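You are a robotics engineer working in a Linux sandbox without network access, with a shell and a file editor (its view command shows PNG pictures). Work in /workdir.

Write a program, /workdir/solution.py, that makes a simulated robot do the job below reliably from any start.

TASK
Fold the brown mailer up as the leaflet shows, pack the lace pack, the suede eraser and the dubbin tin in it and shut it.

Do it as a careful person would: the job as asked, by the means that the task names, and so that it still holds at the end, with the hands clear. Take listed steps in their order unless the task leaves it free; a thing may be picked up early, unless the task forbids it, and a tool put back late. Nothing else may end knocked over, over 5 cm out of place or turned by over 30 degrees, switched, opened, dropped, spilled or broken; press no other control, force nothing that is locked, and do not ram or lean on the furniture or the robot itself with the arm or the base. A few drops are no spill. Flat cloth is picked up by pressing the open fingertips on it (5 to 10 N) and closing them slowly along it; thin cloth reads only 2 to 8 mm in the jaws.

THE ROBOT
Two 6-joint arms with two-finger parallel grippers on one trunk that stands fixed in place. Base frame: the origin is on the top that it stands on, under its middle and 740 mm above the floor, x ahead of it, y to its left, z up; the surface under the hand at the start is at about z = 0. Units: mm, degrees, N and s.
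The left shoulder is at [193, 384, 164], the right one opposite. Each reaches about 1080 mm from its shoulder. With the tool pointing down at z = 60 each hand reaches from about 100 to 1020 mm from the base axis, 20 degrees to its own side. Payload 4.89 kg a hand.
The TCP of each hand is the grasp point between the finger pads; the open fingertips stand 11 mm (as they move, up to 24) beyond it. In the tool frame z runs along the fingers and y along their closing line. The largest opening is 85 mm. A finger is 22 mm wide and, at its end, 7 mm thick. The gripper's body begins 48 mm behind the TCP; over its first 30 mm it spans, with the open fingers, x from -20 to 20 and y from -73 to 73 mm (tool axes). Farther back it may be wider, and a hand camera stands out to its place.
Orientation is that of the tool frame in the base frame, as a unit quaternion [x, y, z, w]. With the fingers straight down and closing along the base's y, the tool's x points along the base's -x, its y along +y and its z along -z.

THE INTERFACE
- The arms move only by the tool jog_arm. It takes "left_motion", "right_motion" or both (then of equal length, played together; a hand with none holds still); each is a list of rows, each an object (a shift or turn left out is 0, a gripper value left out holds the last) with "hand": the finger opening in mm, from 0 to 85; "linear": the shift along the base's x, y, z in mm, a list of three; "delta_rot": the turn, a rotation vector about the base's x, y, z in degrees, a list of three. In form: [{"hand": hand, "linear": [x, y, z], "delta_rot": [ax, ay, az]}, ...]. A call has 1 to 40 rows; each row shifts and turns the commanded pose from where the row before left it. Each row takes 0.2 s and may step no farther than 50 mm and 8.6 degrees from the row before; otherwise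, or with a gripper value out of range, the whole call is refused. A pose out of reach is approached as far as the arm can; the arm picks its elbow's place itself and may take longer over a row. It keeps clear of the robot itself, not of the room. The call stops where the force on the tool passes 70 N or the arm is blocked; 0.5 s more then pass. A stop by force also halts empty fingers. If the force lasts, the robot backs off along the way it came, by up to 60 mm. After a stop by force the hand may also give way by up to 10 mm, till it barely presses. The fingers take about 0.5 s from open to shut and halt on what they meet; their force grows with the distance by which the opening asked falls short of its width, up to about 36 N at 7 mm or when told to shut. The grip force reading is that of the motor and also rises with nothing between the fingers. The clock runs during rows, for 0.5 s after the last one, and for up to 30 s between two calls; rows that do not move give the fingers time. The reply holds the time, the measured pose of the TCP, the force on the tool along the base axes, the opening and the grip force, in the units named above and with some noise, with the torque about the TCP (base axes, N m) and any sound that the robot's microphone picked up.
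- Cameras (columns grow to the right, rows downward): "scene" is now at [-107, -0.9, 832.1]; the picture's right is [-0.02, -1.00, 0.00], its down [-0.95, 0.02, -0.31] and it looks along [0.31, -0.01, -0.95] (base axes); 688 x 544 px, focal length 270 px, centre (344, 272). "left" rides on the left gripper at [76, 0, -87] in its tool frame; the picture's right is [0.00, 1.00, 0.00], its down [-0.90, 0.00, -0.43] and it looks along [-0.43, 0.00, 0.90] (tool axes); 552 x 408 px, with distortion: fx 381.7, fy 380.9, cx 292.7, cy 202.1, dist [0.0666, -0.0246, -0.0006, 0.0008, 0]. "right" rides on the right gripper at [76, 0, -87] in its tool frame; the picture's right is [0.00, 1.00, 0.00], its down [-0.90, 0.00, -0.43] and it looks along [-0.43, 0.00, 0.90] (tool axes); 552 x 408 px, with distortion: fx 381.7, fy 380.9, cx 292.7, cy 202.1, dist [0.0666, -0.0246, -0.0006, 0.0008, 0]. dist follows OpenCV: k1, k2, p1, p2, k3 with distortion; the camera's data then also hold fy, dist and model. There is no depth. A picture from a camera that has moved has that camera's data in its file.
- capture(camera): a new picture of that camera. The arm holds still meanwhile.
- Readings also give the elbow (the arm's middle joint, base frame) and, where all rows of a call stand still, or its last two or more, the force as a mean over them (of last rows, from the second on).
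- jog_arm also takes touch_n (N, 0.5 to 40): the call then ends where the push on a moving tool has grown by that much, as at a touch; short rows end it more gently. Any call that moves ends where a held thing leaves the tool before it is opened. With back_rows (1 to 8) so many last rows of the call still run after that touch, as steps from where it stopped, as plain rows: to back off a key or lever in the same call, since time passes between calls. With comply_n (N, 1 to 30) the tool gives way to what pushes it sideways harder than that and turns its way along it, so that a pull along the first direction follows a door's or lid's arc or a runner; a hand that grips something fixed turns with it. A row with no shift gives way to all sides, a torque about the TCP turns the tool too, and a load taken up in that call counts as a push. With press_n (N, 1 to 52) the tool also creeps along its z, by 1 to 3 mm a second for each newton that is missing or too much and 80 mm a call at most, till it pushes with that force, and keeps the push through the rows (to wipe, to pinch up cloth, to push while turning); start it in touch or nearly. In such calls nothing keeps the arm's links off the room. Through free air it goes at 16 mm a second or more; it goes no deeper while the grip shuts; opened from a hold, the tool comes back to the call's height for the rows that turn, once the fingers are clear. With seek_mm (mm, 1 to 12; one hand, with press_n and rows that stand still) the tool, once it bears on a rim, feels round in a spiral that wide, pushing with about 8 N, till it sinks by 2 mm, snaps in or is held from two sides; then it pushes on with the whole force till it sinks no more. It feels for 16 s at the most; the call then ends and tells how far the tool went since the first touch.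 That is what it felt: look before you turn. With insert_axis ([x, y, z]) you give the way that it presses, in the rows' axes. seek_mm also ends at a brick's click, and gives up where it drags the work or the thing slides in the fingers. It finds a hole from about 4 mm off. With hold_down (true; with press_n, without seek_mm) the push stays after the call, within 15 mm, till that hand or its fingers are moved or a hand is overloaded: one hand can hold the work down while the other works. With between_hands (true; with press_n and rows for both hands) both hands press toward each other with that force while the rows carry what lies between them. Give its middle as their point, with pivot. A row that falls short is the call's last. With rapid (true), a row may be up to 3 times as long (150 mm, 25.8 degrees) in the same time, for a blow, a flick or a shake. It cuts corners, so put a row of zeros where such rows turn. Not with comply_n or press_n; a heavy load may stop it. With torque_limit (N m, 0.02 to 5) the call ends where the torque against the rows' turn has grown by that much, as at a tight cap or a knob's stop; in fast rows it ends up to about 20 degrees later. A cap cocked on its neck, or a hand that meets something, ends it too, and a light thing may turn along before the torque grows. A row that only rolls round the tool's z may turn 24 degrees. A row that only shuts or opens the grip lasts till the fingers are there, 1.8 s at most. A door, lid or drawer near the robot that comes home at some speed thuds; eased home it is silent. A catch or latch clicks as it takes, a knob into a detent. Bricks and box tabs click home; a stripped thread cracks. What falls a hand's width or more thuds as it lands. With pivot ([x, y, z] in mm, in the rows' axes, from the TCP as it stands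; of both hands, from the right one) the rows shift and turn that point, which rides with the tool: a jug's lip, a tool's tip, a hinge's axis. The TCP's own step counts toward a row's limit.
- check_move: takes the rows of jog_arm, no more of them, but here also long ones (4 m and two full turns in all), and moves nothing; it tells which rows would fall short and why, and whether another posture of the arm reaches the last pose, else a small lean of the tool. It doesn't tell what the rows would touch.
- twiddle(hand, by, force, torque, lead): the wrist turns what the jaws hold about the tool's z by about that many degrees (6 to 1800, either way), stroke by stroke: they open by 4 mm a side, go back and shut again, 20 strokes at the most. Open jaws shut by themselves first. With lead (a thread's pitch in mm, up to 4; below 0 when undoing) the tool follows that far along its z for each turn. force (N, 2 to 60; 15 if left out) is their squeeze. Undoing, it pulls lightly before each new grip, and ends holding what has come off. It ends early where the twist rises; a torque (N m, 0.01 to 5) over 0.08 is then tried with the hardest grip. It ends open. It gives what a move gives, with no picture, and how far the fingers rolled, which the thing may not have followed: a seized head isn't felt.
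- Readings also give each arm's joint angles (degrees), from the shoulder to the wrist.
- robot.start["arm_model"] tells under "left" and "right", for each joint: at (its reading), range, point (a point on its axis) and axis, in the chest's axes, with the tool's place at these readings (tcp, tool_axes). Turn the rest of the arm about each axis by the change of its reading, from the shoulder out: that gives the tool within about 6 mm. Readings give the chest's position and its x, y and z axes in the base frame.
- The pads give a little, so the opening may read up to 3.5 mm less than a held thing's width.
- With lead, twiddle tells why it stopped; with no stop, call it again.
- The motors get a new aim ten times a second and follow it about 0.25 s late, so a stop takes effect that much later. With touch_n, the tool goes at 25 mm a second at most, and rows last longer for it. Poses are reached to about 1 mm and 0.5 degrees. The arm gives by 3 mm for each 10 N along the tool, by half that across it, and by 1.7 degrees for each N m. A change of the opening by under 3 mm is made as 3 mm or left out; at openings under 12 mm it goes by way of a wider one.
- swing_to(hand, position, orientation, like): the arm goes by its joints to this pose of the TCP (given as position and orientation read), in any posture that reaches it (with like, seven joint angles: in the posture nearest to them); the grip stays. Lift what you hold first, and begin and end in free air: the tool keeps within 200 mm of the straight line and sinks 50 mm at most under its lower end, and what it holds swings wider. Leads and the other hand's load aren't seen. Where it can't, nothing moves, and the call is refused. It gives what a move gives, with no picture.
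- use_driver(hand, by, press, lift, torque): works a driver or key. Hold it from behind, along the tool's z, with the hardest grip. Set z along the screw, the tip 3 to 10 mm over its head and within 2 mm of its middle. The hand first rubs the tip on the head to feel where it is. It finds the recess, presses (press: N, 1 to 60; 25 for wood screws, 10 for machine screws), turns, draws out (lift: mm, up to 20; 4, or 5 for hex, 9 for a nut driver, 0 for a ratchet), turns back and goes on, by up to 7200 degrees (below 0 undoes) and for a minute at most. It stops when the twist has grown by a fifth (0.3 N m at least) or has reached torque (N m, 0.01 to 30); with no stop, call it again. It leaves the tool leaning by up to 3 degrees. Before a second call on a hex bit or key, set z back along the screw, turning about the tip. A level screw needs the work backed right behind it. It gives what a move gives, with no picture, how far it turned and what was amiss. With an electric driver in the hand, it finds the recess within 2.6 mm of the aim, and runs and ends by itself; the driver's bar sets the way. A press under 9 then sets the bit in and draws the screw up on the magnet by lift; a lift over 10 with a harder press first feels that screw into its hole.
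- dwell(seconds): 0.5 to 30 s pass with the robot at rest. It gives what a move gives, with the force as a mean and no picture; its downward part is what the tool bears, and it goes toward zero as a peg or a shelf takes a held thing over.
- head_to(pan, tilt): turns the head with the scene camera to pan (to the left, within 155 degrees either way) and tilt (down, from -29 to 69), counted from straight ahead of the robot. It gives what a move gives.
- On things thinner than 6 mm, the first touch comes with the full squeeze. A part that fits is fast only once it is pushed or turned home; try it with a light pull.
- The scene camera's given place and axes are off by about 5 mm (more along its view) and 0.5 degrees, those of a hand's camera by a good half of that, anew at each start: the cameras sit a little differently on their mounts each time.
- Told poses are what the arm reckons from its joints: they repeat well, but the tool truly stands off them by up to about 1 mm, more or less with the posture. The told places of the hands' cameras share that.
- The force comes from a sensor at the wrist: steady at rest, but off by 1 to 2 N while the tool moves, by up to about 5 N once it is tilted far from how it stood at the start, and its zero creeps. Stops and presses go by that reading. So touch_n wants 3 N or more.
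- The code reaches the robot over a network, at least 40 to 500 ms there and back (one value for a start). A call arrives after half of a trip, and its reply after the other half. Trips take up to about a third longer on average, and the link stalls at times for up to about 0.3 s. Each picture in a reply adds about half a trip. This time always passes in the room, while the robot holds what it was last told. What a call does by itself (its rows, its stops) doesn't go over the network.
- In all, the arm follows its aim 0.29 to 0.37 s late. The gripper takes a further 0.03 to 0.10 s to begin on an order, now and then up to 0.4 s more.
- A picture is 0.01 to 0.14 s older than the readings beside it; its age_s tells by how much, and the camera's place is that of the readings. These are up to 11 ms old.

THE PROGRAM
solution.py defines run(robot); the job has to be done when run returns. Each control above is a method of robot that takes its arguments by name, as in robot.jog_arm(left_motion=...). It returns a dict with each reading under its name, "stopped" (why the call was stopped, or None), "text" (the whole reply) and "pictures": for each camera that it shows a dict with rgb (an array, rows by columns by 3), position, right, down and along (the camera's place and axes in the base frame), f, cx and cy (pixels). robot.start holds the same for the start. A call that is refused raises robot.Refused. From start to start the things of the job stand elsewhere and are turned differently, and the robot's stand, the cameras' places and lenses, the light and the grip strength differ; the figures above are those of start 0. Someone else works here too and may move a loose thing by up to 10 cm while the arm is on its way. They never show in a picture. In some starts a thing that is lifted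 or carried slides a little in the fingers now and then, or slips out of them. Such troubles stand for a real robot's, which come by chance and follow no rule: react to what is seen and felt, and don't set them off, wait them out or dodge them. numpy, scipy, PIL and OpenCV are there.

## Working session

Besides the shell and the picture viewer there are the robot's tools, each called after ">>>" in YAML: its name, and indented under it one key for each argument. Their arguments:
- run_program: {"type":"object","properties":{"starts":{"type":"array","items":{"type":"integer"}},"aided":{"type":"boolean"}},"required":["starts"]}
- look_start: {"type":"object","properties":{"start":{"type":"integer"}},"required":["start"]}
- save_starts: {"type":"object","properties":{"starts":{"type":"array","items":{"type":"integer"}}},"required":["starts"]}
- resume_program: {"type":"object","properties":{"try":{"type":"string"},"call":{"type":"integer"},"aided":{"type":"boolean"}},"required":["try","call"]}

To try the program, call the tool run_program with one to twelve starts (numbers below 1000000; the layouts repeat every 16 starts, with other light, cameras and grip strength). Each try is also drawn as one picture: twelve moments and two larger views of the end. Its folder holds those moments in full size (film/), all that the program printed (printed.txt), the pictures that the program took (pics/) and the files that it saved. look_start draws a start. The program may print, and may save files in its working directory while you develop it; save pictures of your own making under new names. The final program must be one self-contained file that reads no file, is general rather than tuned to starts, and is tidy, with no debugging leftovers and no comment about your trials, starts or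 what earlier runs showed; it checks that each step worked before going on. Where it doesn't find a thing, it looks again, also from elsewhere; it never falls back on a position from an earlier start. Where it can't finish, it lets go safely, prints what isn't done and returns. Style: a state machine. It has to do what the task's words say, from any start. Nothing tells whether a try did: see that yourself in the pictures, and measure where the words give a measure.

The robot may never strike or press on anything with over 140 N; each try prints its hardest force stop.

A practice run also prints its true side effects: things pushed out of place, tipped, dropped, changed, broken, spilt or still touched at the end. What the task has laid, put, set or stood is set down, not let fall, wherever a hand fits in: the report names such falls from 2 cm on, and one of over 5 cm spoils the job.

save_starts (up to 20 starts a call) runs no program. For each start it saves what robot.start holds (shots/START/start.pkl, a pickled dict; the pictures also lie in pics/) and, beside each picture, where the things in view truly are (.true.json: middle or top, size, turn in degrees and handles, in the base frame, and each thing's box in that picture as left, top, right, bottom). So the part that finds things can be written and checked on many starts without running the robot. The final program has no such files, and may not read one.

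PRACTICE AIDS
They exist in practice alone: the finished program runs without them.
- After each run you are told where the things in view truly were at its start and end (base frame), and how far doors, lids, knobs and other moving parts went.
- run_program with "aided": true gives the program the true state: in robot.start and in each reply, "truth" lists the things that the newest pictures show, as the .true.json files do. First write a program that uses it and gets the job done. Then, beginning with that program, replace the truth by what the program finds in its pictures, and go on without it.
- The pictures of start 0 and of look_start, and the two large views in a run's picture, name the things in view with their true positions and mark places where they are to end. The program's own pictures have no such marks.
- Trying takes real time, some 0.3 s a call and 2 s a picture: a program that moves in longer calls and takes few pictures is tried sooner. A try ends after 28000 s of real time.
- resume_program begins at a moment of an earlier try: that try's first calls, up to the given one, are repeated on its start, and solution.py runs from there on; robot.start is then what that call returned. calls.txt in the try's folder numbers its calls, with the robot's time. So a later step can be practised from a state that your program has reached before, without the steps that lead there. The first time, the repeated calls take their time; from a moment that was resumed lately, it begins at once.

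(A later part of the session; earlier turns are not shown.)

```bash
cd /workdir && sed -n 480,900p solution.py
```

```text
def mailer_panels():
    """Each crease: the panel that it is on, its place and heading there, and the outline beyond it."""
    ear = [(0, 3), (43, 3), (47, 7), (47, 61), (24, 74.5), (0, 74.5)]
    wing = [(0, 3), (20, 7), (37, 16), (52, 29), (65.5, 45), (65.5, 70), (0, 96)]
    flap = [(a, side * b) for a, b in [(0, 72.5), (46, 72.5), (58, 69), (65.5, 61), (68.5, 50)] for side in (-1, 1)]
    panels = {FLOOR: (None, (51.5, 0), 180, strip(103, 88)),
              BACK: (None, (51.5, 0), 0, strip(75.5, 85)),
              FRONT: (FLOOR, (103, 0), 0, strip(75.5, 85)),
              LID: (BACK, (75.5, 0), 0, strip(99.5, 77.5)),
              FLAP: (LID, (99.5, 0), 0, flap)}
    for side in (LEFT, RIGHT):
        panels.update({('back ear', side): (BACK, (0, 85 * side), 90 * side, ear),
                       ('front ear', side): (FRONT, (0, 85 * side), 90 * side, ear),
                       ('wing', side): (LID, (0, 77.5 * side), 90 * side, wing),
                       ('outer', side): (FLOOR, (51.5, 88 * side), 90 * side, strip(76, 53.5)),
                       ('top', side): (('outer', side), (76, 0), 0, strip(6.5, 49)),
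                       ('inner', side): (('top', side), (6.5, 0), 0, strip(74, 49, 46.5))})
    return {crease: (parent, vec(*place, 0), np.column_stack([bearing(heading), abs(bearing(heading + 90)), Z]),
                     np.array([(*corner, face) for face in (-1.6, 1.6) for corner in outline]))
            for crease, (parent, place, heading, outline) in panels.items()}


FLOOR, BACK, FRONT, LID, FLAP = (('floor', 0), ('back', 0), ('front', 0), ('lid', 0), ('flap', 0))
PANELS = mailer_panels()
PLACE = {'x': 30, 'y': 30, 'yaw': 10}
MOUNT = {('mount', i): spread for i, spread in enumerate([2, 2, 4, 0.3, 0.3, 0.3])}

# A good is known by its coloured solids and their range of tint, counted from the card's; its place in
# the box is at (u, v), and length leaves room for the eraser's bare end whichever way it points.
Good = namedtuple('Good', 'name solids tints length width u v')
SLEEVE = [block((-22, 22), across, up)
          for across, up in [((-14.2, 14.2), (16, 17)), ((-14.2, -14), (2, 17)), ((14, 14.2), (2, 17))]]
TIN_LID = [np.array([26.7 * bearing(a) + z * Z for a in range(0, 360, 18) for z in (10, 17)])]
GOODS = (Good('lace pack', [block((-44.7, 44.7), (-15.7, 15.7), (1, 17))], ((-0.2, 0.38), (0.2, 9)), 90, 32, -48, 2.5),
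         Good('suede eraser', SLEEVE, ((-9, -0.25), (-0.42, 9)), 84, 29, 49, 2),
         Good('dubbin tin', TIN_LID, ((0.25, -9), (9, 0.08)), 54, 54, 1, 2))
BARE_METAL = (-0.3, -0.4), (-0.03, -0.08)


def frame_of(shape):
    return Frame(shape['x'], shape['y'], shape['yaw'])


def panel_frames(shape):
    """Origin and axes of each panel: away from its crease, along it, and toward the inside."""
    box = frame_of(shape)
    frames = {None: (box.point(0, 0, 1.6), box.axes[:, [1, 0, 2]])}
    for crease, (parent, place, heading, _) in PANELS.items():
        (origin, axes), c, s = frames[parent], cosd(shape[crease]), sind(shape[crease])
        frames[crease] = origin + axes @ place, axes @ heading @ np.array([[c, 0, -s], [0, 1, 0], [s, 0, c]])
    return frames


def mailer_solids(shape):
    frames = panel_frames(shape)
    return [frames[crease][0] + panel[3] @ frames[crease][1].T for crease, panel in PANELS.items()]


def stowage_fault(good, place):
    """The least shift (u, v) that brings a good in the box clear of where the wings and the tuck flap come down."""
    half = np.abs(place.axes[:2, :2]) @ (good.length / 2, good.width / 2)
    half_u, half_v = half if good.length > good.width else (good.width / 2,) * 2
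    return vec(np.clip(place.x, half_u - 75, 75 - half_u) - place.x, max(half_v - 46.5 - place.y, 0))


def good_solids(good, shape):
    place = frame_of(shape)
    return [place.point(0, 0, shape['z']) + solid @ (place.axes @ spin(shape['tilt'] * Y)).T for solid in good.solids]


# ---------------------------------------------------------------- sight

FINGERS = [np.int32([(0, 408), (0, 372), (45, 345), (105, 272), (148, 268), (155, 320), (108, 408)]),
           np.int32([(437, 268), (430, 320), (478, 408), (552, 408), (552, 355), (482, 272)])]


class View:
    """A picture without distortion; match is 1 where it shows the thing sought, -1 where not, 0 where unknown."""

    def __init__(self, picture, zoom=1.0):
        focal, centre = vec(picture['f'], picture['fy']), vec(picture['cx'], picture['cy'])
        self.focal, self.centre = zoom * focal, zoom * (centre + 0.5) - 0.5
        self.position = np.array(picture['position'])
        self.axes = np.column_stack([picture[axis] for axis in ('right', 'down', 'along')])
        lens = np.column_stack([focal[0] * X, focal[1] * Y, vec(*centre, 1)]), np.array(picture['dist'])
        layers = np.dstack([picture['rgb'], cv2.fillPoly(np.ones(picture['rgb'].shape[:2]), FINGERS, 0)])
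        layers = cv2.resize(cv2.undistort(np.float32(layers), *lens), None, None, zoom, zoom, cv2.INTER_AREA)
        self.free = cv2.erode(layers[..., 3], np.ones((11, 11)), borderValue=0) > 0.99
        logs = np.log(cv2.GaussianBlur(layers[..., :3], (0, 0), 0.7) + 4)
        self.brightness, self.tint = logs[..., 1], logs[..., :2] - logs[..., 1:]
        self.match = None

    def camera(self, shape):
        mount = [shape[key] for key in MOUNT]
        return self.position + self.axes @ mount[:3], self.axes @ spin(mount[3:])

    def project(self, points, shape):
        position, axes = self.camera(shape)
        local = (points - position) @ axes
        return self.centre + self.focal * local[..., :2] / np.maximum(local[..., 2:], 1)

    def locate(self, pixel, z, shape):
        """The point at height z that a pixel shows."""
        position, axes = self.camera(shape)
        ray = axes @ vec(*(pixel - self.centre) / self.focal, 1)
        return position + ray * (z - position[2]) / ray[2]

    def outlines(self, solids, shape):
        return np.split(self.project(np.vstack(solids), shape), np.cumsum([len(solid) for solid in solids[:-1]]))

    def paint(self, solids, shape, shrink=1):
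        """The solids' silhouette; filling makes it a pixel too wide, which the erosion takes off."""
        canvas = np.zeros(np.array(self.free.shape) // shrink, np.uint8)
        for pixels in self.outlines(solids, shape):
            cv2.fillConvexPoly(canvas, cv2.convexHull(np.int32(((pixels + 0.5) / shrink - 1) * 8)), 1, shift=3)
        return cv2.erode(canvas, np.ones((2, 2)))

    def edges(self, solids, shape, reach):
        """Points on the solids' outline (two corners and a share), each with its normal and the picture's edge."""
        marks, first = [], 0
        for pixels in self.outlines(solids, shape):
            hull = cv2.convexHull(pixels.astype(np.float32), returnPoints=False)[:, 0]
            for a, b in zip(hull, np.roll(hull, -1)):
                count = int(np.linalg.norm(pixels[b] - pixels[a]) / 5)
                marks += [(first + a, first + b, (i + 0.5) / count) for i in range(count)]
            first += len(pixels)
        marks, corners = np.reshape(marks, (-1, 3)), np.vstack(solids)
        ends = self.project(corners[marks[:, :2].astype(int)], shape)
        normals = (ends[:, 1] - ends[:, 0])[:, ::-1] * [1, -1]
        normals /= np.linalg.norm(normals, axis=1, keepdims=True)
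        spots = self.project(marked(corners, marks), shape)

        def across(picture, steps):
            return sample(picture, spots[:, None] + steps[:, None] * normals[:, None])

        bare = across(self.paint(solids, shape), vec(2.5, 5)).max(axis=1) < 0.5
        seen = bare & (across(self.free, vec(-3, 3)).min(axis=1) > 0.5)
        steps = np.arange(-reach - 2, reach + 2.1, 0.5)
        drop = cv2.filter2D(across(self.match, steps), -1, np.sign(np.arange(4., -5, -1))[None] / 8)[:, 4:-4]
        best = np.argmax(drop - 0.15 * np.abs(steps[4:-4]) / reach, axis=1)
        edges = spots + steps[4 + best, None] * normals
        clear = drop[np.arange(len(best)), best] > 0.4
        return marks[seen], normals[seen], edges[seen], clear[seen]


def sample(picture, pixels):
    return cv2.remap(picture.astype(np.float32), pixels.astype(np.float32), None, cv2.INTER_LINEAR)


def marked(corners, marks):
    share = marks[:, 2:]
    return (1 - share) * corners[marks[:, 0].astype(int)] + share * corners[marks[:, 1].astype(int)]


class Fit:
    """Lays a model (from a shape to convex solids) on what the views show."""

    def __init__(self, model, views):
        self.model, self.views = model, views
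        self.small = [cv2.resize(np.float32(view.match), None, fx=1 / 3, fy=1 / 3, interpolation=cv2.INTER_AREA)
                      for view in views]

    def cover(self, shape):
        """Pixels under the model that show the thing, less those that do not."""
        solids = self.model(shape)
        return 9 * sum(np.vdot(view.paint(solids, shape, 3), small) for view, small in zip(self.views, self.small))

    def place(self, shape, turns, reach):
        """The best of the turns, and of the shifts within reach pixels."""
        view, margin, shapes = self.views[-1], reach // 3, []
        padded = cv2.copyMakeBorder(self.small[-1], *[margin] * 4, cv2.BORDER_CONSTANT, value=0)
        middle = vec(shape['x'], shape['y'], np.vstack(self.model(shape))[:, 2].mean())
        for turn in turns:
            turned = {**shape, 'yaw': shape['yaw'] + turn}
            figure = view.paint(self.model(turned), shape, 3).astype(np.float32)
            shift = 3 * (vec(*cv2.minMaxLoc(cv2.matchTemplate(padded, figure, cv2.TM_CCORR))[3]) - margin)
            turned['x'], turned['y'], _ = view.locate(view.project(middle, shape) + shift, middle[2], shape)
            shapes.append(turned)
        return max([shape] + shapes, key=self.cover)

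    def bend(self, shape, crease, angles):
        """The best of a crease's angles; where the pictures do not tell, it stays as it is."""
        return max([shape] + [{**shape, crease: angle} for angle in angles],
                   key=lambda bent: self.cover(bent) - 4 * abs(bent[crease] - shape[crease]))

    def refine(self, shape, prior, spreads):
        """Draw the model's outline onto the pictures' edges; also gives the share of it that lies on them."""
        keys, spread = list(spreads), np.array(list(spreads.values()), float)
        for reach in (12, 9, 6, 4, 3, 3):
            found = [view.edges(self.model(shape), shape, reach) for view in self.views]

            def misses(trial):
                corners = np.vstack(self.model(trial))
                return np.concatenate([((view.project(marked(corners, marks), trial) - edges) * normals).sum(axis=1)
                                       for view, (marks, normals, edges, _) in zip(self.views, found)])

            miss, clear, step = misses(shape), np.concatenate([edges[3] for edges in found]), np.zeros(len(keys))
            slopes = np.column_stack([(misses({**shape, key: shape[key] + 0.1}) - miss) / 0.1 for key in keys])
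            pull = vec(*[prior[key] - shape[key] for key in keys]) / spread ** 2
            for scale in (reach, reach / 2, reach / 3, reach / 3):
                weighted = slopes.T * clear / (1 + ((miss + slopes @ step) / scale) ** 2) / 4
                step = np.linalg.solve(weighted @ slopes + np.diag(spread ** -2), pull - weighted @ miss)
            shape = {**shape, **{key: shape[key] + change for key, change in zip(keys, step)}}
        return shape, np.sum(clear & (np.abs(miss + slopes @ step) < 2)) / max(len(miss), 20)


class Eye:
    """The right hand's camera, and what it has measured of the mailer."""

    def __init__(self, hand):
        self.hand, self.found, self.tint = hand, False, None
        self.shape = dict.fromkeys(['x', 'y', 'yaw', *PANELS, *MOUNT], 0.0)
        self.rest = dict.fromkeys(PANELS, 0.0)
        self.expected, self.settled, self.overview = {}, set(), None
        self.contents, self.lost = {}, set()

    @property
    def box(self):
        return frame_of({**self.shape, **self.expected})

    def expect(self, crease, angle):
        self.expected[crease] = angle

    def expect_at(self, place):
        self.expected.update(x=place.x, y=place.y, yaw=place.yaw)

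    def settle(self, crease, angle):
        """Take note of a crease that the locked walls keep at this angle."""
        self.shape[crease] = self.rest[crease] = angle
        self.expected.pop(crease, None)
        self.settled.add(crease)

    def view(self, zoom=1.0):
        return View(self.hand.link.robot.capture(camera=self.hand.name)['pictures'][self.hand.name], zoom)

    def card_view(self, pose):
        """In any light card is warmer than the table by the same amount; what is warmer still tells nothing."""
        self.hand.reach(pose)
        view = self.view()
        warmth = view.tint.sum(axis=2)
        if not self.found:
            counts, levels = np.histogram(warmth[view.free], 200, (-0.6, 1.4))
            counts = np.convolve(counts, np.hanning(11), 'same')
            level = levels[np.argmax(counts[:-24] * counts[24:])] + 0.245
            self.tint = np.median(view.tint[np.abs(warmth - level) < 0.08], axis=0)
        view.match = np.interp(warmth - self.tint.sum(), [-0.22, -0.02, 0.08, 0.16], [-1, 1, 1, 0]) * view.free
        return view

    def survey(self, stand):
        """Find the flat blank, and from its known outline how the camera sits on its mount."""
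        views = [self.card_view(view_pose(stand + 470 * Z, stand, X))]
        fit, shape = Fit(mailer_solids, views), {**self.shape, 'x': stand[0], 'y': stand[1], 'yaw': 0}
        for turns, reach in ((range(0, 360, 5), 180), (range(-4, 5), 30), ([0], 9)):
            shape = fit.place(shape, turns, reach)
        shape, agreement = fit.refine(shape, shape, PLACE)
        if agreement < 0.3:
            raise Failed('the blank is not in sight')
        box = frame_of(shape)
        middle = np.maximum(box.point(0, 50, 0), vec(200, -300, 0))
        views += [self.card_view(view_pose(middle + z * Z, middle, box.way(*below, 0)))
                  for z, below in ((450, (-1, 0.1)), (450, (1, 0.1)), (260, (0, 1)))]
        shape, agreement = Fit(mailer_solids, views).refine(shape, shape, {**PLACE, **MOUNT})
        if agreement < 0.6:
            raise Failed('the views of the blank do not agree')
        self.shape, self.found = {**shape, 'yaw': (shape['yaw'] + 270) % 360 - 270}, True

    def look(self):
        """Measure the mailer anew; where the fit is poor, look from elsewhere and search more widely."""
        box, lying = self.box, max(self.shape[BACK], self.expected.get(BACK, 0)) < 50
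        free = [crease for crease in PANELS if crease not in self.settled and (crease != FLOOR or lying)]
        loose = [crease for crease in free if crease in self.expected or crease in (FLOOR, BACK)]
        for u, v, z in ((0, -20, 440), (-50, -60, 480), (50, 0, 480)):
            eye = np.maximum(box.point(u, v, z), vec(190, -300, 0))
            view = self.card_view(view_pose(eye, box.point(0, 25, 0), box.way(0, 1, 0)))
            shape, agreement = self.measure(view, free, loose, 48 if u else 8)
            if agreement > 0.6:
                shape[BACK], shape[FLOOR] = shape[BACK] + shape[FLOOR], 0.0
                shape.update({ear: ear_angle(view, shape, ear) for ear in loose if 'ear' in ear[0] and shape[ear] > 20})
                self.rest.update({crease: shape[crease] for crease in loose})
                self.shape, self.expected, self.overview = shape, {}, view
                return
            box, loose = frame_of(shape), free
        raise Failed('the mailer does not look as it should')

    def measure(self, view, free, loose, turn):
        """Search from the expected shape, and from the last seen one in case that agrees clearly better."""
        fit, finds = Fit(mailer_solids, [view]), []
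        spreads = {**dict.fromkeys(self.settled, 0.4), **dict.fromkeys(free, 2), **dict.fromkeys(loose, 10), **PLACE}
        for shape in [{**self.shape, **self.expected}] + [self.shape] * bool(self.expected):
            for turns, reach in ((range(-turn, turn + 1, 4), 120), ((-2, 0, 2), 15)):
                shape = fit.place(shape, turns, reach)
                for crease in loose:
                    shape = fit.bend(shape, crease, range(0, 25, 3) if crease == FLOOR else range(-21, 112, 3))
            prior = {**shape, **self.rest, **{crease: shape[crease] for crease in loose}}
            finds.append(fit.refine(shape, prior, spreads))
        return finds[-1] if finds[-1][1] > finds[0][1] + 0.03 else finds[0]

    def spot(self, good, view, base=4.0, play=1.0):
        """Where a good is whose underside is near the height base; None if the view does not show it."""
        tint = view.tint - self.tint
        inside = np.minimum(tint - good.tints[0], good.tints[1] - tint).min(axis=2)
        view.match = cv2.morphologyEx(np.clip(inside / 0.1, -1, 1), cv2.MORPH_CLOSE, np.ones((5, 5))) * view.free
        fit, best, place = Fit(lambda trial: good_solids(good, trial), [view]), 0.45, None
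        _, _, blobs, middles = cv2.connectedComponentsWithStats(np.uint8(view.match > 0))
        for area, middle in zip(blobs[1:, cv2.CC_STAT_AREA], middles[1:]):
            x, y, _ = view.locate(middle, base + 14, self.shape)
            shape = {**self.shape, 'x': x, 'y': y, 'yaw': -90, 'z': base, 'tilt': 0}
            if 0.2 < area / max(view.paint(fit.model(shape), shape).sum(), 1) < 2:
                shape = fit.place(fit.place(shape, range(0, 180, 10), 21), range(-6, 7, 3), 9)
                shape, agreement = fit.refine(shape, shape, {**PLACE, 'z': play, 'tilt': play})
                if agreement > best:
                    yaw = (shape['yaw'] + 205) % 180 - 205 if good.length > good.width else -90
                    best, place = agreement, Frame(shape['x'], shape['y'], yaw)
        return place

    def sight(self, good, view):
        """Spot a good that lies somewhere, and note whether that is in the box."""
        place = self.spot(good, view)
        if place:
            u, v, _ = self.box.local(place.origin)
            self.contents[good.name] = Frame(u, v, place.yaw - self.box.yaw) if abs(u) < 80 and abs(v) < 50 else None
        return place

    def in_box(self, good):
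        """A good's place in the box's frame, or None.

        One that is hidden is where it was last seen or put; one that is lost may be lying upside down."""
        if not self.sight(good, self.overview) and good.name in self.lost:
            self.sight(good._replace(tints=BARE_METAL), self.overview)
        return self.contents.get(good.name)

    def find(self, good):
        """Search the tray, then the table round the box."""
        for eye, target, below in (((150, 90, 300), (130, 260, 0), Y), ((190, 40, 430), (240, 120, 0), X),
                                   ((200, -85, 470), (250, -85, 0), X)):
            self.hand.reach(view_pose(vec(*eye), vec(*target), below))
            place = self.sight(good, self.view())
            if place:
                return place
        self.lost.add(good.name)
        raise Failed(f'the {good.name} is not in sight')

    def follow(self, good, place):
        """Come down over a good, looking again till it stays where it was seen."""
        for z in (120, 60, 60, 60):
            self.hand.fly(carry_pose(place, z, 85))
            before, place = place, self.spot(good, self.view())
            if not place:
                break
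            if z == 60 and place.near(before, 5):
                return place
        raise Failed(f'the {good.name} has been moved')

    def overhang(self, good):
        """How far the held good's middle is from the fingertips; where glare hides it, touch has to tell."""
        tips = self.hand.aim.point
        place = self.spot(good, self.view(0.5), tips[2] - 6, 2)
        overhang = (place.origin - tips) * (1, 1, 0) if place else np.zeros(3)
        if np.linalg.norm(overhang) > 16:
            raise Failed(f'the {good.name} has slid in the jaws')
        return overhang


def ear_angle(view, shape, ear):
    """A folded ear stands in front of other card, so it is told by the flutes in its cut edge."""
    rim = np.array(between([vec(4, 74.5, 0), vec(24, 74.5, 0), vec(46, 62, 0)], 10))

    def ripple(angle):
        origin, axes = panel_frames({**shape, ear: angle})[ear]
        lines = sample(view.brightness, view.project(origin + np.stack([rim, rim - 3.5 * Z]) @ axes.T, shape))
        on, beside = np.abs(np.diff(lines)).mean(axis=1)
        return on - beside

    return float(max(range(15, 120), key=ripple))

# ---------------------------------------------------------------- the job

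State = namedtuple('State', 'aim stroke reached tries')


class Job:
    """The strokes, and the states that run them."""

    def __init__(self, robot):
        self.link = Link(robot)
        self.left, self.right = Hand(self.link, LEFT), Hand(self.link, RIGHT)
        self.hands = {LEFT: self.left, RIGHT: self.right}
        self.eye = Eye(self.right)
        self.doubled, self.locked, self.lid_down = set(), set(), False
        self.attempts, self.attempt, self.nudges = Counter(), 0, Counter()

    @property
    def box(self):
        return self.eye.box

    def folded(self, crease, least, side=0):
        return self.eye.shape[crease, side] >= least

    def stowed(self, good):
        """Whether a good is in the box, and as clear of the walls as it will come."""
        place = self.eye.in_box(good)
        return bool(place) and (self.nudges[good.name] >= 4 or not stowage_fault(good, place).any())

    def tucked_in(self):
        """Whether the lid is nearly down, with nothing of it sticking out."""
        return self.folded('lid', 65) and self.folded('flap', 75)

    def phases(self):
        """The states in their order. Within a phase, a goal that comes undone is worked at again."""
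        def ears(side):
            return State(f'fold the {self.hands[side].name} ears in', lambda: self.fold_ears(side),
                         lambda: self.folded('back ear', 45, side) and self.folded('front ear', 82, side), 3)

        def roll(side):
            return State(f'start the {self.hands[side].name} wall', lambda: self.roll(side),
                         lambda: self.folded('outer', 13, side), 4)

        def place(side):
            return State(f'set the {self.hands[side].name} wall within reach',
                         lambda: self.take_front(-side, SIDE_PLACES[side]),
                         lambda: side in self.locked or self.box.near(SIDE_PLACES[side], 25, 8), 4)
```

```bash
cd /workdir && sed -n 900,1340p solution.py
```

```text
                         lambda: side in self.locked or self.box.near(SIDE_PLACES[side], 25, 8), 4)

        def lock(side):
            return State(f'lock the {self.hands[side].name} wall', lambda: self.fold_side(side),
                         lambda: side in self.locked, 7)

        def pack(good):
            return State(f'pack the {good.name}', lambda: self.pack(good), lambda: self.stowed(good), 9)

        def wing(side):
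            return State(f'fold the {self.hands[side].name} wing', lambda: self.fold_wing(side),
                         lambda: self.folded('wing', 87, side) or self.folded('lid', 25), 3)

        ready = State('set the box ready', self.set_ready, lambda: self.box.near(BOX_PLACE, 12, 4), 7)
        return [
            [State('find the mailer', self.survey, lambda: self.eye.found, 3)],
            [State('lift the lid off the table', self.raise_lid, lambda: self.folded('back', 18), 10)],
            [State('make room round the mailer', self.shift, lambda: self.box.near(FLAT_PLACE, 10, 5), 10)],
            [State('raise the lid', self.raise_lid, lambda: self.folded('back', 27), 6),
             State('fold the back wall', self.crease_back, lambda: self.folded('back', 70), 3)],
            [State('move the mailer out', self.carry, lambda: self.box.near(FRONT_PLACE, 18, 6), 5)],
            [State('raise the front wall', self.raise_front, lambda: self.folded('front', 14), 10),
             State('fold the front wall', self.crease_front, lambda: self.folded('front', 74), 3)],
            [ears(RIGHT), ears(LEFT), roll(LEFT), place(LEFT), lock(LEFT)],
            [State('tuck the right back ear in', self.tuck_ear, lambda: self.folded('back ear', 78, RIGHT), 3),
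             roll(RIGHT), place(RIGHT), lock(RIGHT)],
            [ready],
            [*map(pack, GOODS), ready],
            [wing(LEFT), wing(RIGHT),
             State('fold the tuck flap', self.crease_flap,
                   lambda: self.folded('flap', 35) or self.folded('lid', 25), 3),
             State('tuck the lid in', self.tuck_lid, self.tucked_in, 2),
             State('press the lid home', self.press_lid, lambda: self.lid_down, 3)],
        ]

    def work(self, state):
        """One stroke of a state, and a look at what it did."""
        self.attempt = self.attempts[state.aim]
        if self.attempt == state.tries:
            raise Failed(f'{state.tries} tries to {state.aim} were not enough')
        self.attempts[state.aim] += 1
        for action in (state.stroke, self.clear):
            try:
                action()
            except Failed as failure:
                print(f'Trying to {state.aim}: {failure}.')
        self.clear()
        if self.eye.found:
            self.eye.look()

    def clear(self):
        """Take both hands off the mailer."""
        self.right.withdraw()
        if np.linalg.norm(self.left.aim.point - LEFT_ASIDE.point) > 5:
            self.left.park()

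    # -- holding and moving the mailer

    def take_front(self, side, goal=None, **grip):
        """Pinch the front wall with that side's hand and slide the mailer to the goal."""
        hand = self.hands[side]
        self.hands[-side].park()
        hand.pinch(front_pinch_pose(self.box.mirrored(side), **grip), 44)
        if goal:
            self.slide(side, goal, **grip)

    def slide(self, side, goal, **grip):
        hand, there = self.hands[side], front_pinch_pose(goal.mirrored(side), **grip)
        hand.fly(hand.aim.shifted(2 * Z), there.shifted(2 * Z), there, step=10, turn=3, holding=True)
        self.eye.expect_at(goal)

    def take_flap(self, **grip):
        self.right.pinch(flap_pinch_pose(self.box, self.eye.shape[BACK], **grip), 85, 60)

    def stand_back_wall(self, **grip):
        """Stand the back wall upright by the tuck flap, which the right hand has taken."""
        self.right.move(*[flap_pinch_pose(self.box, a, **grip) for a in np.linspace(self.eye.shape[BACK], 90, 8)],
                        step=8, turn=3, holding=True)

    def shift(self):
        B = self.box
        if B.near(FLAT_PLACE, 10):
            self.turn(FLAT_PLACE.yaw)
        else:
            self.right.drag(floor_drag_pose(B), FLAT_PLACE.origin - B.origin)
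            self.eye.expect_at(Frame(FLAT_PLACE.x, FLAT_PLACE.y, B.yaw))

    def turn(self, yaw):
        """Pin the floor with one finger and push the lid round it with the other."""
        B, side = self.box, LEFT if yaw < self.box.yaw else RIGHT
        pusher, pin = self.hands[side], self.hands[-side]
        v, z = on_wall(1, self.eye.shape[BACK], 190)

        def spot(heading, gap=0):
            return Frame(B.x, B.y, heading, side=side).tool((72.5 + gap, v, z - 14), 0, lead=-11)

        pusher.park()
        pin.hold(B.mirrored(-side).tool((0, 0, 3.2), 0), 4)
        pusher.reach(spot(B.yaw, 25))
        beyond = yaw + 2.5 * side
        pusher.move(*[spot(heading) for heading in np.linspace(B.yaw, beyond, 12)], spot(beyond, 25), step=6)
        pusher.park()
        self.eye.expect_at(Frame(B.x, B.y, yaw))

    def carry(self):
        self.take_flap()
        self.stand_back_wall()
        there = flap_pinch_pose(FRONT_PLACE, 90)
        self.right.move(self.right.aim.shifted(8 * Z), there.shifted(8 * Z), step=8, turn=3, holding=True)
        self.eye.expect_at(FRONT_PLACE)
        self.right.feel(there.shifted(-8 * Z))

    def set_ready(self):
        self.take_front(LEFT, BOX_PLACE)

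    # -- folding

    def survey(self):
        self.eye.survey(vec(*[(200, -85), (260, -200), (260, 40)][self.attempt], 0))

    def raise_lid(self):
        """Lift the back wall, the lid and the flap as one, by friction on the flap's side edge.

        The finger feeds inward as it rises, because the blank creeps away under its push.
        The farther the blank is turned to the right, the sooner the flap would meet the holder's wrist."""
        M, angle = self.box.mirrored(LEFT), self.eye.shape[BACK]
        self.right.hold(floor_hold_pose(self.box), 50)
        v, z = on_wall(1, angle, 196.5)
        start = M.local(self.left.catch_edge(M.tool((85, v, z - 8), 0, lead=-11), M.way(-1, 0, 0), 7).point)

        def arc(a):
            way = vec(*on_wall(1, a, 193.5, 1.3)) - on_wall(1, angle, 193.5, 1.3)
            tip = start + vec(np.interp(a - angle, [0, 8, 25, 100], [0, -2.5, -4.5, -5.5]), *way)
            return M.tool(tip, 0, (0, np.interp(a, [15, 60], [0, 14])), lead=-11)

        top = np.interp(self.box.yaw, [-122, -105, -94], [72, 86, 104])
        self.eye.expect(BACK, 0.65 * top - 30)
        self.left.move(*map(arc, np.arange(angle, top + 1, 2)), *map(arc, np.arange(top - 2, top / 2 - 3, -2)))
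        self.left.move(self.left.aim.shifted(M.way(30, 0, 0)), step=5)
        self.left.fly(self.left.aim.shifted(M.way(60, 0, 60)))
        self.left.park()

    def crease_back(self):
        """Push the back wall far over, so that it springs back to upright."""
        B, hand, angle = self.box, self.right, self.eye.shape[BACK]
        hand.park()
        self.left.hold(panel_hold_pose(B.mirrored(LEFT)), 45)
        hand.reach(chain_hook_pose(B, angle).shifted(B.way(0, 18, 0)))
        self.expect_wall('back', 82)
        hand.move(*[chain_hook_pose(B, a) for a in np.linspace(angle, 72, 8)], step=12)
        hand.move(*[back_push_pose(B, a) for a in np.arange(76, 145, 4)], step=10)
        self.press(hand, 28 + 4 * self.attempt)
        hand.move(*[back_push_pose(B, a) for a in np.arange(140, 99, -4)], step=8)
        behind = back_push_pose(B, 100)
        hand.move(behind.shifted(B.way(0, 35, 0)), behind.shifted(B.way(0, 70, 30)), step=8)
        hand.fly(hand.raised(hand.aim.shifted(B.way(0, 20, 0))))

    def expect_wall(self, wall, angle):
        """Pushing a wall far over bends its ears back a little."""
        self.eye.expect((wall, 0), angle)
        for side in self.hands:
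            self.eye.expect((wall + ' ear', side), -15)

    def press(self, hand, force):
        hand.bear(force)
        hand.bear(force)
        hand.move(hand.aim.shifted(10 * Z), step=10)

    def raise_front(self):
        """Lift the front wall by friction on its edge."""
        B, angle = self.box, self.eye.shape[FRONT]
        self.right.hold(B.tool((35, -18, 3.2), 0, (0, 10), lead=11), 45)
        v, z = on_wall(-1, angle, 75.5)
        start = self.left.catch_edge(B.tool((-35, v - 11, z - 8), -90, lead=-11), B.way(0, 1, 0), 17)

        def arc(a):
            way = vec(*on_wall(-1, a, 75.5, 1.6)) - on_wall(-1, angle, 75.5, 1.6)
            return start.shifted(B.way(0, *way) + B.way(0, -3, -10) * np.interp(a, [20, 45], [0, 1]))

        self.eye.expect(FRONT, 25)
        self.left.move(*map(arc, np.arange(angle, 61, 2)), step=4)
        self.left.move(self.left.aim.shifted(B.way(0, -45, -25)), step=5)
        self.left.park()

    def crease_front(self):
        """Push the front wall far over, so that it springs back to upright."""
        B, hand, angle = self.box, self.right, self.eye.shape[FRONT]
        hand.park()
        self.left.hold(panel_hold_pose(B.mirrored(LEFT)), 45)
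        hand.reach(front_hook_pose(B, angle).shifted(B.way(0, -12, 0)))
        self.expect_wall('front', 86)
        hand.move(*[front_hook_pose(B, a) for a in np.arange(angle, 75, 4)], step=6)
        hand.move(*[front_push_pose(B, a) for a in np.linspace(90, 144, 13)], step=7)
        self.press(hand, 31 + 3 * self.attempt)
        hand.move(*[front_push_pose(B, a) for a in np.linspace(140, 90, 12)], front_hook_pose(B, 70), step=8)
        hand.fly(hand.raised(hand.aim))

    def fold_ears(self, side):
        self.take_front(-side, EAR_PLACES[side])
        hand, M = self.hands[side], self.box.mirrored(side)
        if not self.folded('back ear', 45, side):
            start = back_ear_pose(M, -22).shifted(M.way(0, 9, 0))
            hand.reach(start.shifted(M.way(70, 0, 50)), start)
            self.eye.expect(('back ear', side), 66)
            hand.move(*[back_ear_pose(M, a) for a in between([-20, 135, 40], 20)], step=10)
            hand.fly(hand.aim.shifted(M.way(50, -10, 40)))
        if not self.folded('front ear', 78, side):
            hand.reach(front_ear_pose(M, -45))
            self.eye.expect(('front ear', side), 88)
            for swing in ([-45, 90, 168], [168, 75]):
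                hand.move(*[front_ear_pose(M, a) for a in between(swing, 13)], step=8)
        hand.park()
        if side == RIGHT:
            self.slide(LEFT, EAR_PLACES[LEFT])

    def tuck_ear(self):
        """Once the back wall is locked upright, an ear that sticks out would jam the side wall under it."""
        self.take_front(LEFT, SIDE_PLACES[RIGHT])
        B, hand = self.box, self.right
        start = ear_tuck_pose(B, 30)
        hand.reach(start.backed(70), start)
        self.eye.expect(('back ear', RIGHT), 88)
        for swing in ([30, 100, 170], [170, 75]):
            hand.move(*[ear_tuck_pose(B, a) for a in between(swing, 13)], step=8)
        hand.park()

    def roll(self, side):
        """Tip the mailer onto a side wall, so that the table starts its crease."""
        self.take_front(-side, SIDE_PLACES[side])
        hand, M = self.hands[-side], self.box.mirrored(side)
        home, crease, axis = hand.aim, M.point(88, 0, 1.6), np.cross(Z, M.way(1, 0, 0))
        self.eye.expect(('outer', side), 25)
        swing = [home.turned(crease, axis, a).shifted(min(a / 5, 1.5) * Z) for a in between([0, 60, 0], 20)]
        hand.move(*swing[:-5], holding=True)
        hand.fly(*swing[-5:], holding=True, touch_n=BUMP)

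    def fold_side(self, side):
        """Roll a side wall up and over the ears.

        The first wall needs the back wall held upright, but only once it is hooked: the back ear would press it flat.
        A wall whose tab has not clicked stays up or springs back half way, and is gathered from there."""
        hand, M, shape = self.hands[side], self.box.mirrored(side), self.eye.shape
        curled = side in self.doubled or shape['top', side] + shape['inner', side] > 60
        begun = self.folded('outer', 30 if curled else 70, side)
        hook, sweep = (SIDE_ABOVE, SIDE_REGRIP) if begun else (SIDE_HOOK, SIDE_RAISE)
        if side == LEFT:
            self.take_flap(u=35, lean=8)
        else:
            self.take_front(LEFT)
        hand.reach(side_pose(M, *hook[0]))
        self.doubled.discard(side)
        for crease, angle in (('outer', 48), ('top', 55), ('inner', 52), ('wing', 0)):
            self.eye.expect((crease, side), angle)
        hand.move(*[side_pose(M, *knot) for knot in hook[1:]], step=7, turn=4)
        if side == LEFT:
            self.stand_back_wall(u=35, lean=8)
        hand.move(*[side_pose(M, *knot) for knot in sweep + SIDE_ROLL], step=7, turn=4)
        if hand.read('opening') > 45:
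            raise Failed('the wall is stuck between the jaws')
        self.latch(side)
        hand.park()

    def latch(self, side):
        """Squeeze the doubled wall slowly, so that its tab finds the slot, and press it down till it clicks."""
        hand, M, clicks = self.hands[side], self.box.mirrored(side), self.link.clicks
        for opening, z in SIDE_SQUEEZE:
            hand.aim = hand.aim.opened(opening)
            hand.move(*[side_pose(M, 89.5 - (max(opening + 1, 9.5) + opening) / 2, z, 0, opening)] * 4, step=3)
            if opening <= 7 and hand.read('opening') < 10:
                break
        if hand.read('grasp_force') > 3:
            self.doubled.add(side)
        hand.grip(22)
        top = M.tool((85, -12, 80), -90)
        hand.move(hand.aim.at_height(100), top.at_height(100), step=20)
        if hand.feel(top.shifted(-8 * Z)):
            hand.bear(15)
        if self.link.clicks > clicks:
            self.note_locked(side)

    def note_locked(self, side):
        self.locked.add(side)
        for crease, angle in (('back ear', 90), ('front ear', 90), ('outer', 90), ('top', 88), ('inner', 90)):
            self.eye.settle((crease, side), angle)
        for crease in (BACK, FRONT):
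            self.eye.settle(crease, 87 + 1.5 * len(self.locked))

    def fold_wing(self, side):
        self.take_front(-side, u=38, lean=8)
        hand, M = self.hands[side], self.box.mirrored(side)
        hand.reach(wing_pose(M, -25))
        self.eye.expect(('wing', side), 90)
        for swing in ([-25, 80, 185], [185, 70]):
            hand.move(*[wing_pose(M, a) for a in between(swing, 14)], step=10)
        hand.park()

    def crease_flap(self):
        self.take_front(LEFT, u=38, lean=8)
        B, hand = self.box, self.right
        hand.pinch(crease_pose(B, *FLAP_CREASE[0]), 70)
        self.eye.expect(LID, -6)
        self.eye.expect(FLAP, 47)
        knots = between(FLAP_CREASE, 8) + between([FLAP_CREASE[-1], (5, 45)], 16)
        hand.move(*[crease_pose(B, *knot) for knot in knots], step=8, turn=4, holding=True)
        hand.park()
        self.left.grip(25)
        self.left.move(self.left.aim.shifted(B.way(0, -3, 45)), step=20)
        self.left.move(self.left.aim.shifted(B.way(0, -40, 10)))

    def tuck_lid(self):
        """Gather flap and lid between the jaws, swing them into the box and push the lid down."""
        B, hand = self.box, self.right
        hand.park()
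        self.left.hold(side_hold_pose(B.mirrored(LEFT)), 22)
        hand.reach(gather_pose(B, *FLAP_GATHER[0]))
        for crease in (LID, FLAP, ('wing', LEFT), ('wing', RIGHT)):
            self.eye.expect(crease, 90)
        hand.move(*[gather_pose(B, *knot) for knot in between(FLAP_GATHER, 6)], step=6, turn=4)
        hand.move(*[lid_pose(B, *knot) for knot in between(LID_PUSH, 6)], step=6, turn=4)
        hand.bear(10)
        hand.park()

    def press_lid(self):
        """Feel whether the lid lies within the rim, and press on it if it does not."""
        hand = self.right
        hand.reach(self.box.tool((0, -35, 108), 0))
        hand.feel(hand.aim.at_height(70), missed='the lid is not there')
        self.lid_down = hand.aim.point[2] < 78
        if not self.lid_down:
            hand.bear(12 + 6 * self.attempt)

    # -- packing

    def pack(self, good):
        place = self.eye.in_box(good)
        if not any(self.box.near(station, 30, 12) for station in (BOX_PLACE, AWAY_PLACE)):
            self.set_ready()
        elif place:
            self.nudge(good, place)
        else:
            self.fetch(good)

    def fetch(self, good):
        """Bring a good to the box; where it lies too near the box to be grasped, draw the box away first."""
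        self.left.reach(LEFT_ASIDE)
        place = self.eye.find(good)
        if place.near(self.box, 150) and not self.box.near(AWAY_PLACE, 30):
            self.take_front(LEFT, AWAY_PLACE)
            return
        try:
            self.pick(good, place)
            self.put(good)
        except Failed:
            self.set_aside(good)
            raise

    def pick(self, good, seen):
        hand = self.right
        hand.reach(carry_pose(seen, 120, 85))
        place = self.eye.follow(good, seen)
        astride = carry_pose(place, 0, good.width + 13)
        hand.fly(astride.at_height(34))
        calm = hand.read('torque')
        hand.feel(astride.at_height(-2), 4, missed='there is nothing under the fingers')
        if hand.aim.point[2] > 11:
            hand.move(hand.aim.shifted(-2 * Z))
            self.draw_clear(good, place, np.sign((calm - hand.read('torque')) @ place.way(1, 0, 0)))
            raise Failed(f'there is no room for the fingers beside the {good.name}')
        hand.move(carry_pose(place, hand.aim.point[2] + 3.5, good.width).opened(astride.opening))
        if abs(hand.grip(good.width - 8) - good.width) > 5:
            hand.grip(astride.opening)
            raise Failed(f'the {good.name} is not between the jaws')
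        hand.move(hand.aim.at_height(45), step=12, holding=True)

    def draw_clear(self, good, place, side):
        """Slide a good toward its free side, unless the finger met it because it has been moved."""
        self.right.move(self.right.aim.at_height(60))
        if self.eye.follow(good, place).near(place, 5):
            self.right.drag(carry_pose(place, 21, 0), place.way(0, 14 * side, 0))

    def put(self, good):
        """Carry a good low to the box, over its rim and down to its place on the floor."""
        B, hand = self.box, self.right

        def path(v):
            return [packing_pose(B, share * good.u, v, z, good.width).opened(hand.aim.opening) for z, share in PACKING]

        above = path(good.v)[0]
        beside = above.shifted(B.way(-150, -50, 0))
        hand.move(beside.at_height(45), beside, above, step=25, holding=True)
        v = good.v - self.eye.overhang(good) @ B.way(0, 1, 0)
        hand.move(path(v)[0], holding=True)
        if hand.feel(path(v)[1], 4, step=3):
            raise Failed(f'the {good.name} meets the rim')
        hand.move(*path(v)[2:], step=8, holding=True)
        hand.feel(path(v)[-1].at_height(0), 3.5, step=1.5)
        if not hand.holds():
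            raise Failed(f'the {good.name} has slipped out')
        hand.grip(good.width + 6)
        self.eye.contents[good.name] = Frame(good.u, good.v, 90)
        hand.move(*path(v)[:0:-1], step=12)
        hand.fly(hand.aim.shifted(B.way(0, -15, 0)).at_height(120), hand.raised(hand.aim.shifted(B.way(0, -25, 0))))

    def set_aside(self, good):
        """Set what the jaws still hold down on the table beside the box."""
        hand = self.right
        if hand.holds():
            spare = carry_pose(SPARE_PLACE, 100, good.width).opened(hand.aim.opening)
            hand.move(hand.aim.at_height(100), spare, spare.at_height(35), step=20)
            hand.feel(spare.at_height(-2), 3.5, step=1.5)
            hand.grip(good.width + 14)

    def nudge(self, good, place):
        """Hold the box down and draw a good that lies in it, perhaps on another, clear of the walls."""
        B, fault = self.box, stowage_fault(good, place)
        self.nudges[good.name] += 1
        self.right.park()
        self.left.hold(side_hold_pose(B.mirrored(LEFT)), 15)
        self.right.drag(packing_pose(B, place.x, place.y, 20, 0), B.way(*(fault + np.sign(fault) * (4, 2.5)), 0), 28)


def run(robot):
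    job = Job(robot)
    phases = job.phases()
    try:
        while phases:
            waiting = [state for state in phases[0] if not state.reached()]
            if waiting:
                job.work(waiting[0])
            else:
                phases.pop(0)
    except Failed as failure:
        print(f'Stopping: {failure}.')
        print('Not done: ' + ', '.join(state.aim for phase in [waiting] + phases[1:] for state in phase) + '.')
    try:
        job.clear()
        job.right.park()
    except Failed as failure:
        print(f'Could not clear the hands: {failure}.')
```

```bash
cd /workdir && python3 -c "
from PIL import Image, ImageDraw
ns=['158','183','214','238','257','277']
W=Image.new('RGB',(552*3,408*2))
for i,n in enumerate(ns):
    im=Image.open(f'runs/073_start225/pics/{n}_right.png').convert('RGB'); ImageDraw.Draw(im).text((5,5),n,fill='yellow'); W.paste(im,(552*(i%3),408*(i//3)))
W.save('tmp/m225.png')
"; ls dev
```

```text
base.py
chk.py
d_rig.py
e1.py
e10.py
e11.py
e12.py
e13.py
e14.py
e15.py
e16.py
e17.py
e2.py
e3.py
e4.py
e5.py
e6.py
e7.py
e8.py
e9.py
ed.py
ends.py
eye189.py
eye214.py
eye221.py
eye240.py
eyeof.py
geo.py
kin.py
lay.py
m1_core.py
m2_paths.py
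m3_steps.py
mont.py
p1.py
p2.py
p3.py
p4.py
p5.py
p6.py
p7.py
p8.py
show.py
t1.py
t10.py
t11.py
t12.py
t13.py
t14.py
t15.py
t16.py
t17.py
t18.py
t19.py
t2.py
t20.py
t21.py
t22.py
t23.py
t24.py
t3.py
t30.py
t31.py
t32.py
t33.py
t4.py
t5.py
t6.py
t7.py
t8.py
t9.py
tools.py
v0.py
v1.py
v2.py
v3.py
v4.py
v5.py
v6.py
v7.py
vlib.py
x_log.py
x_resume.py
x_sab.py
x_truth.py
y1.py
y2.py
y3.py
y4.py
z1.py
z2.py
zlib.py
```

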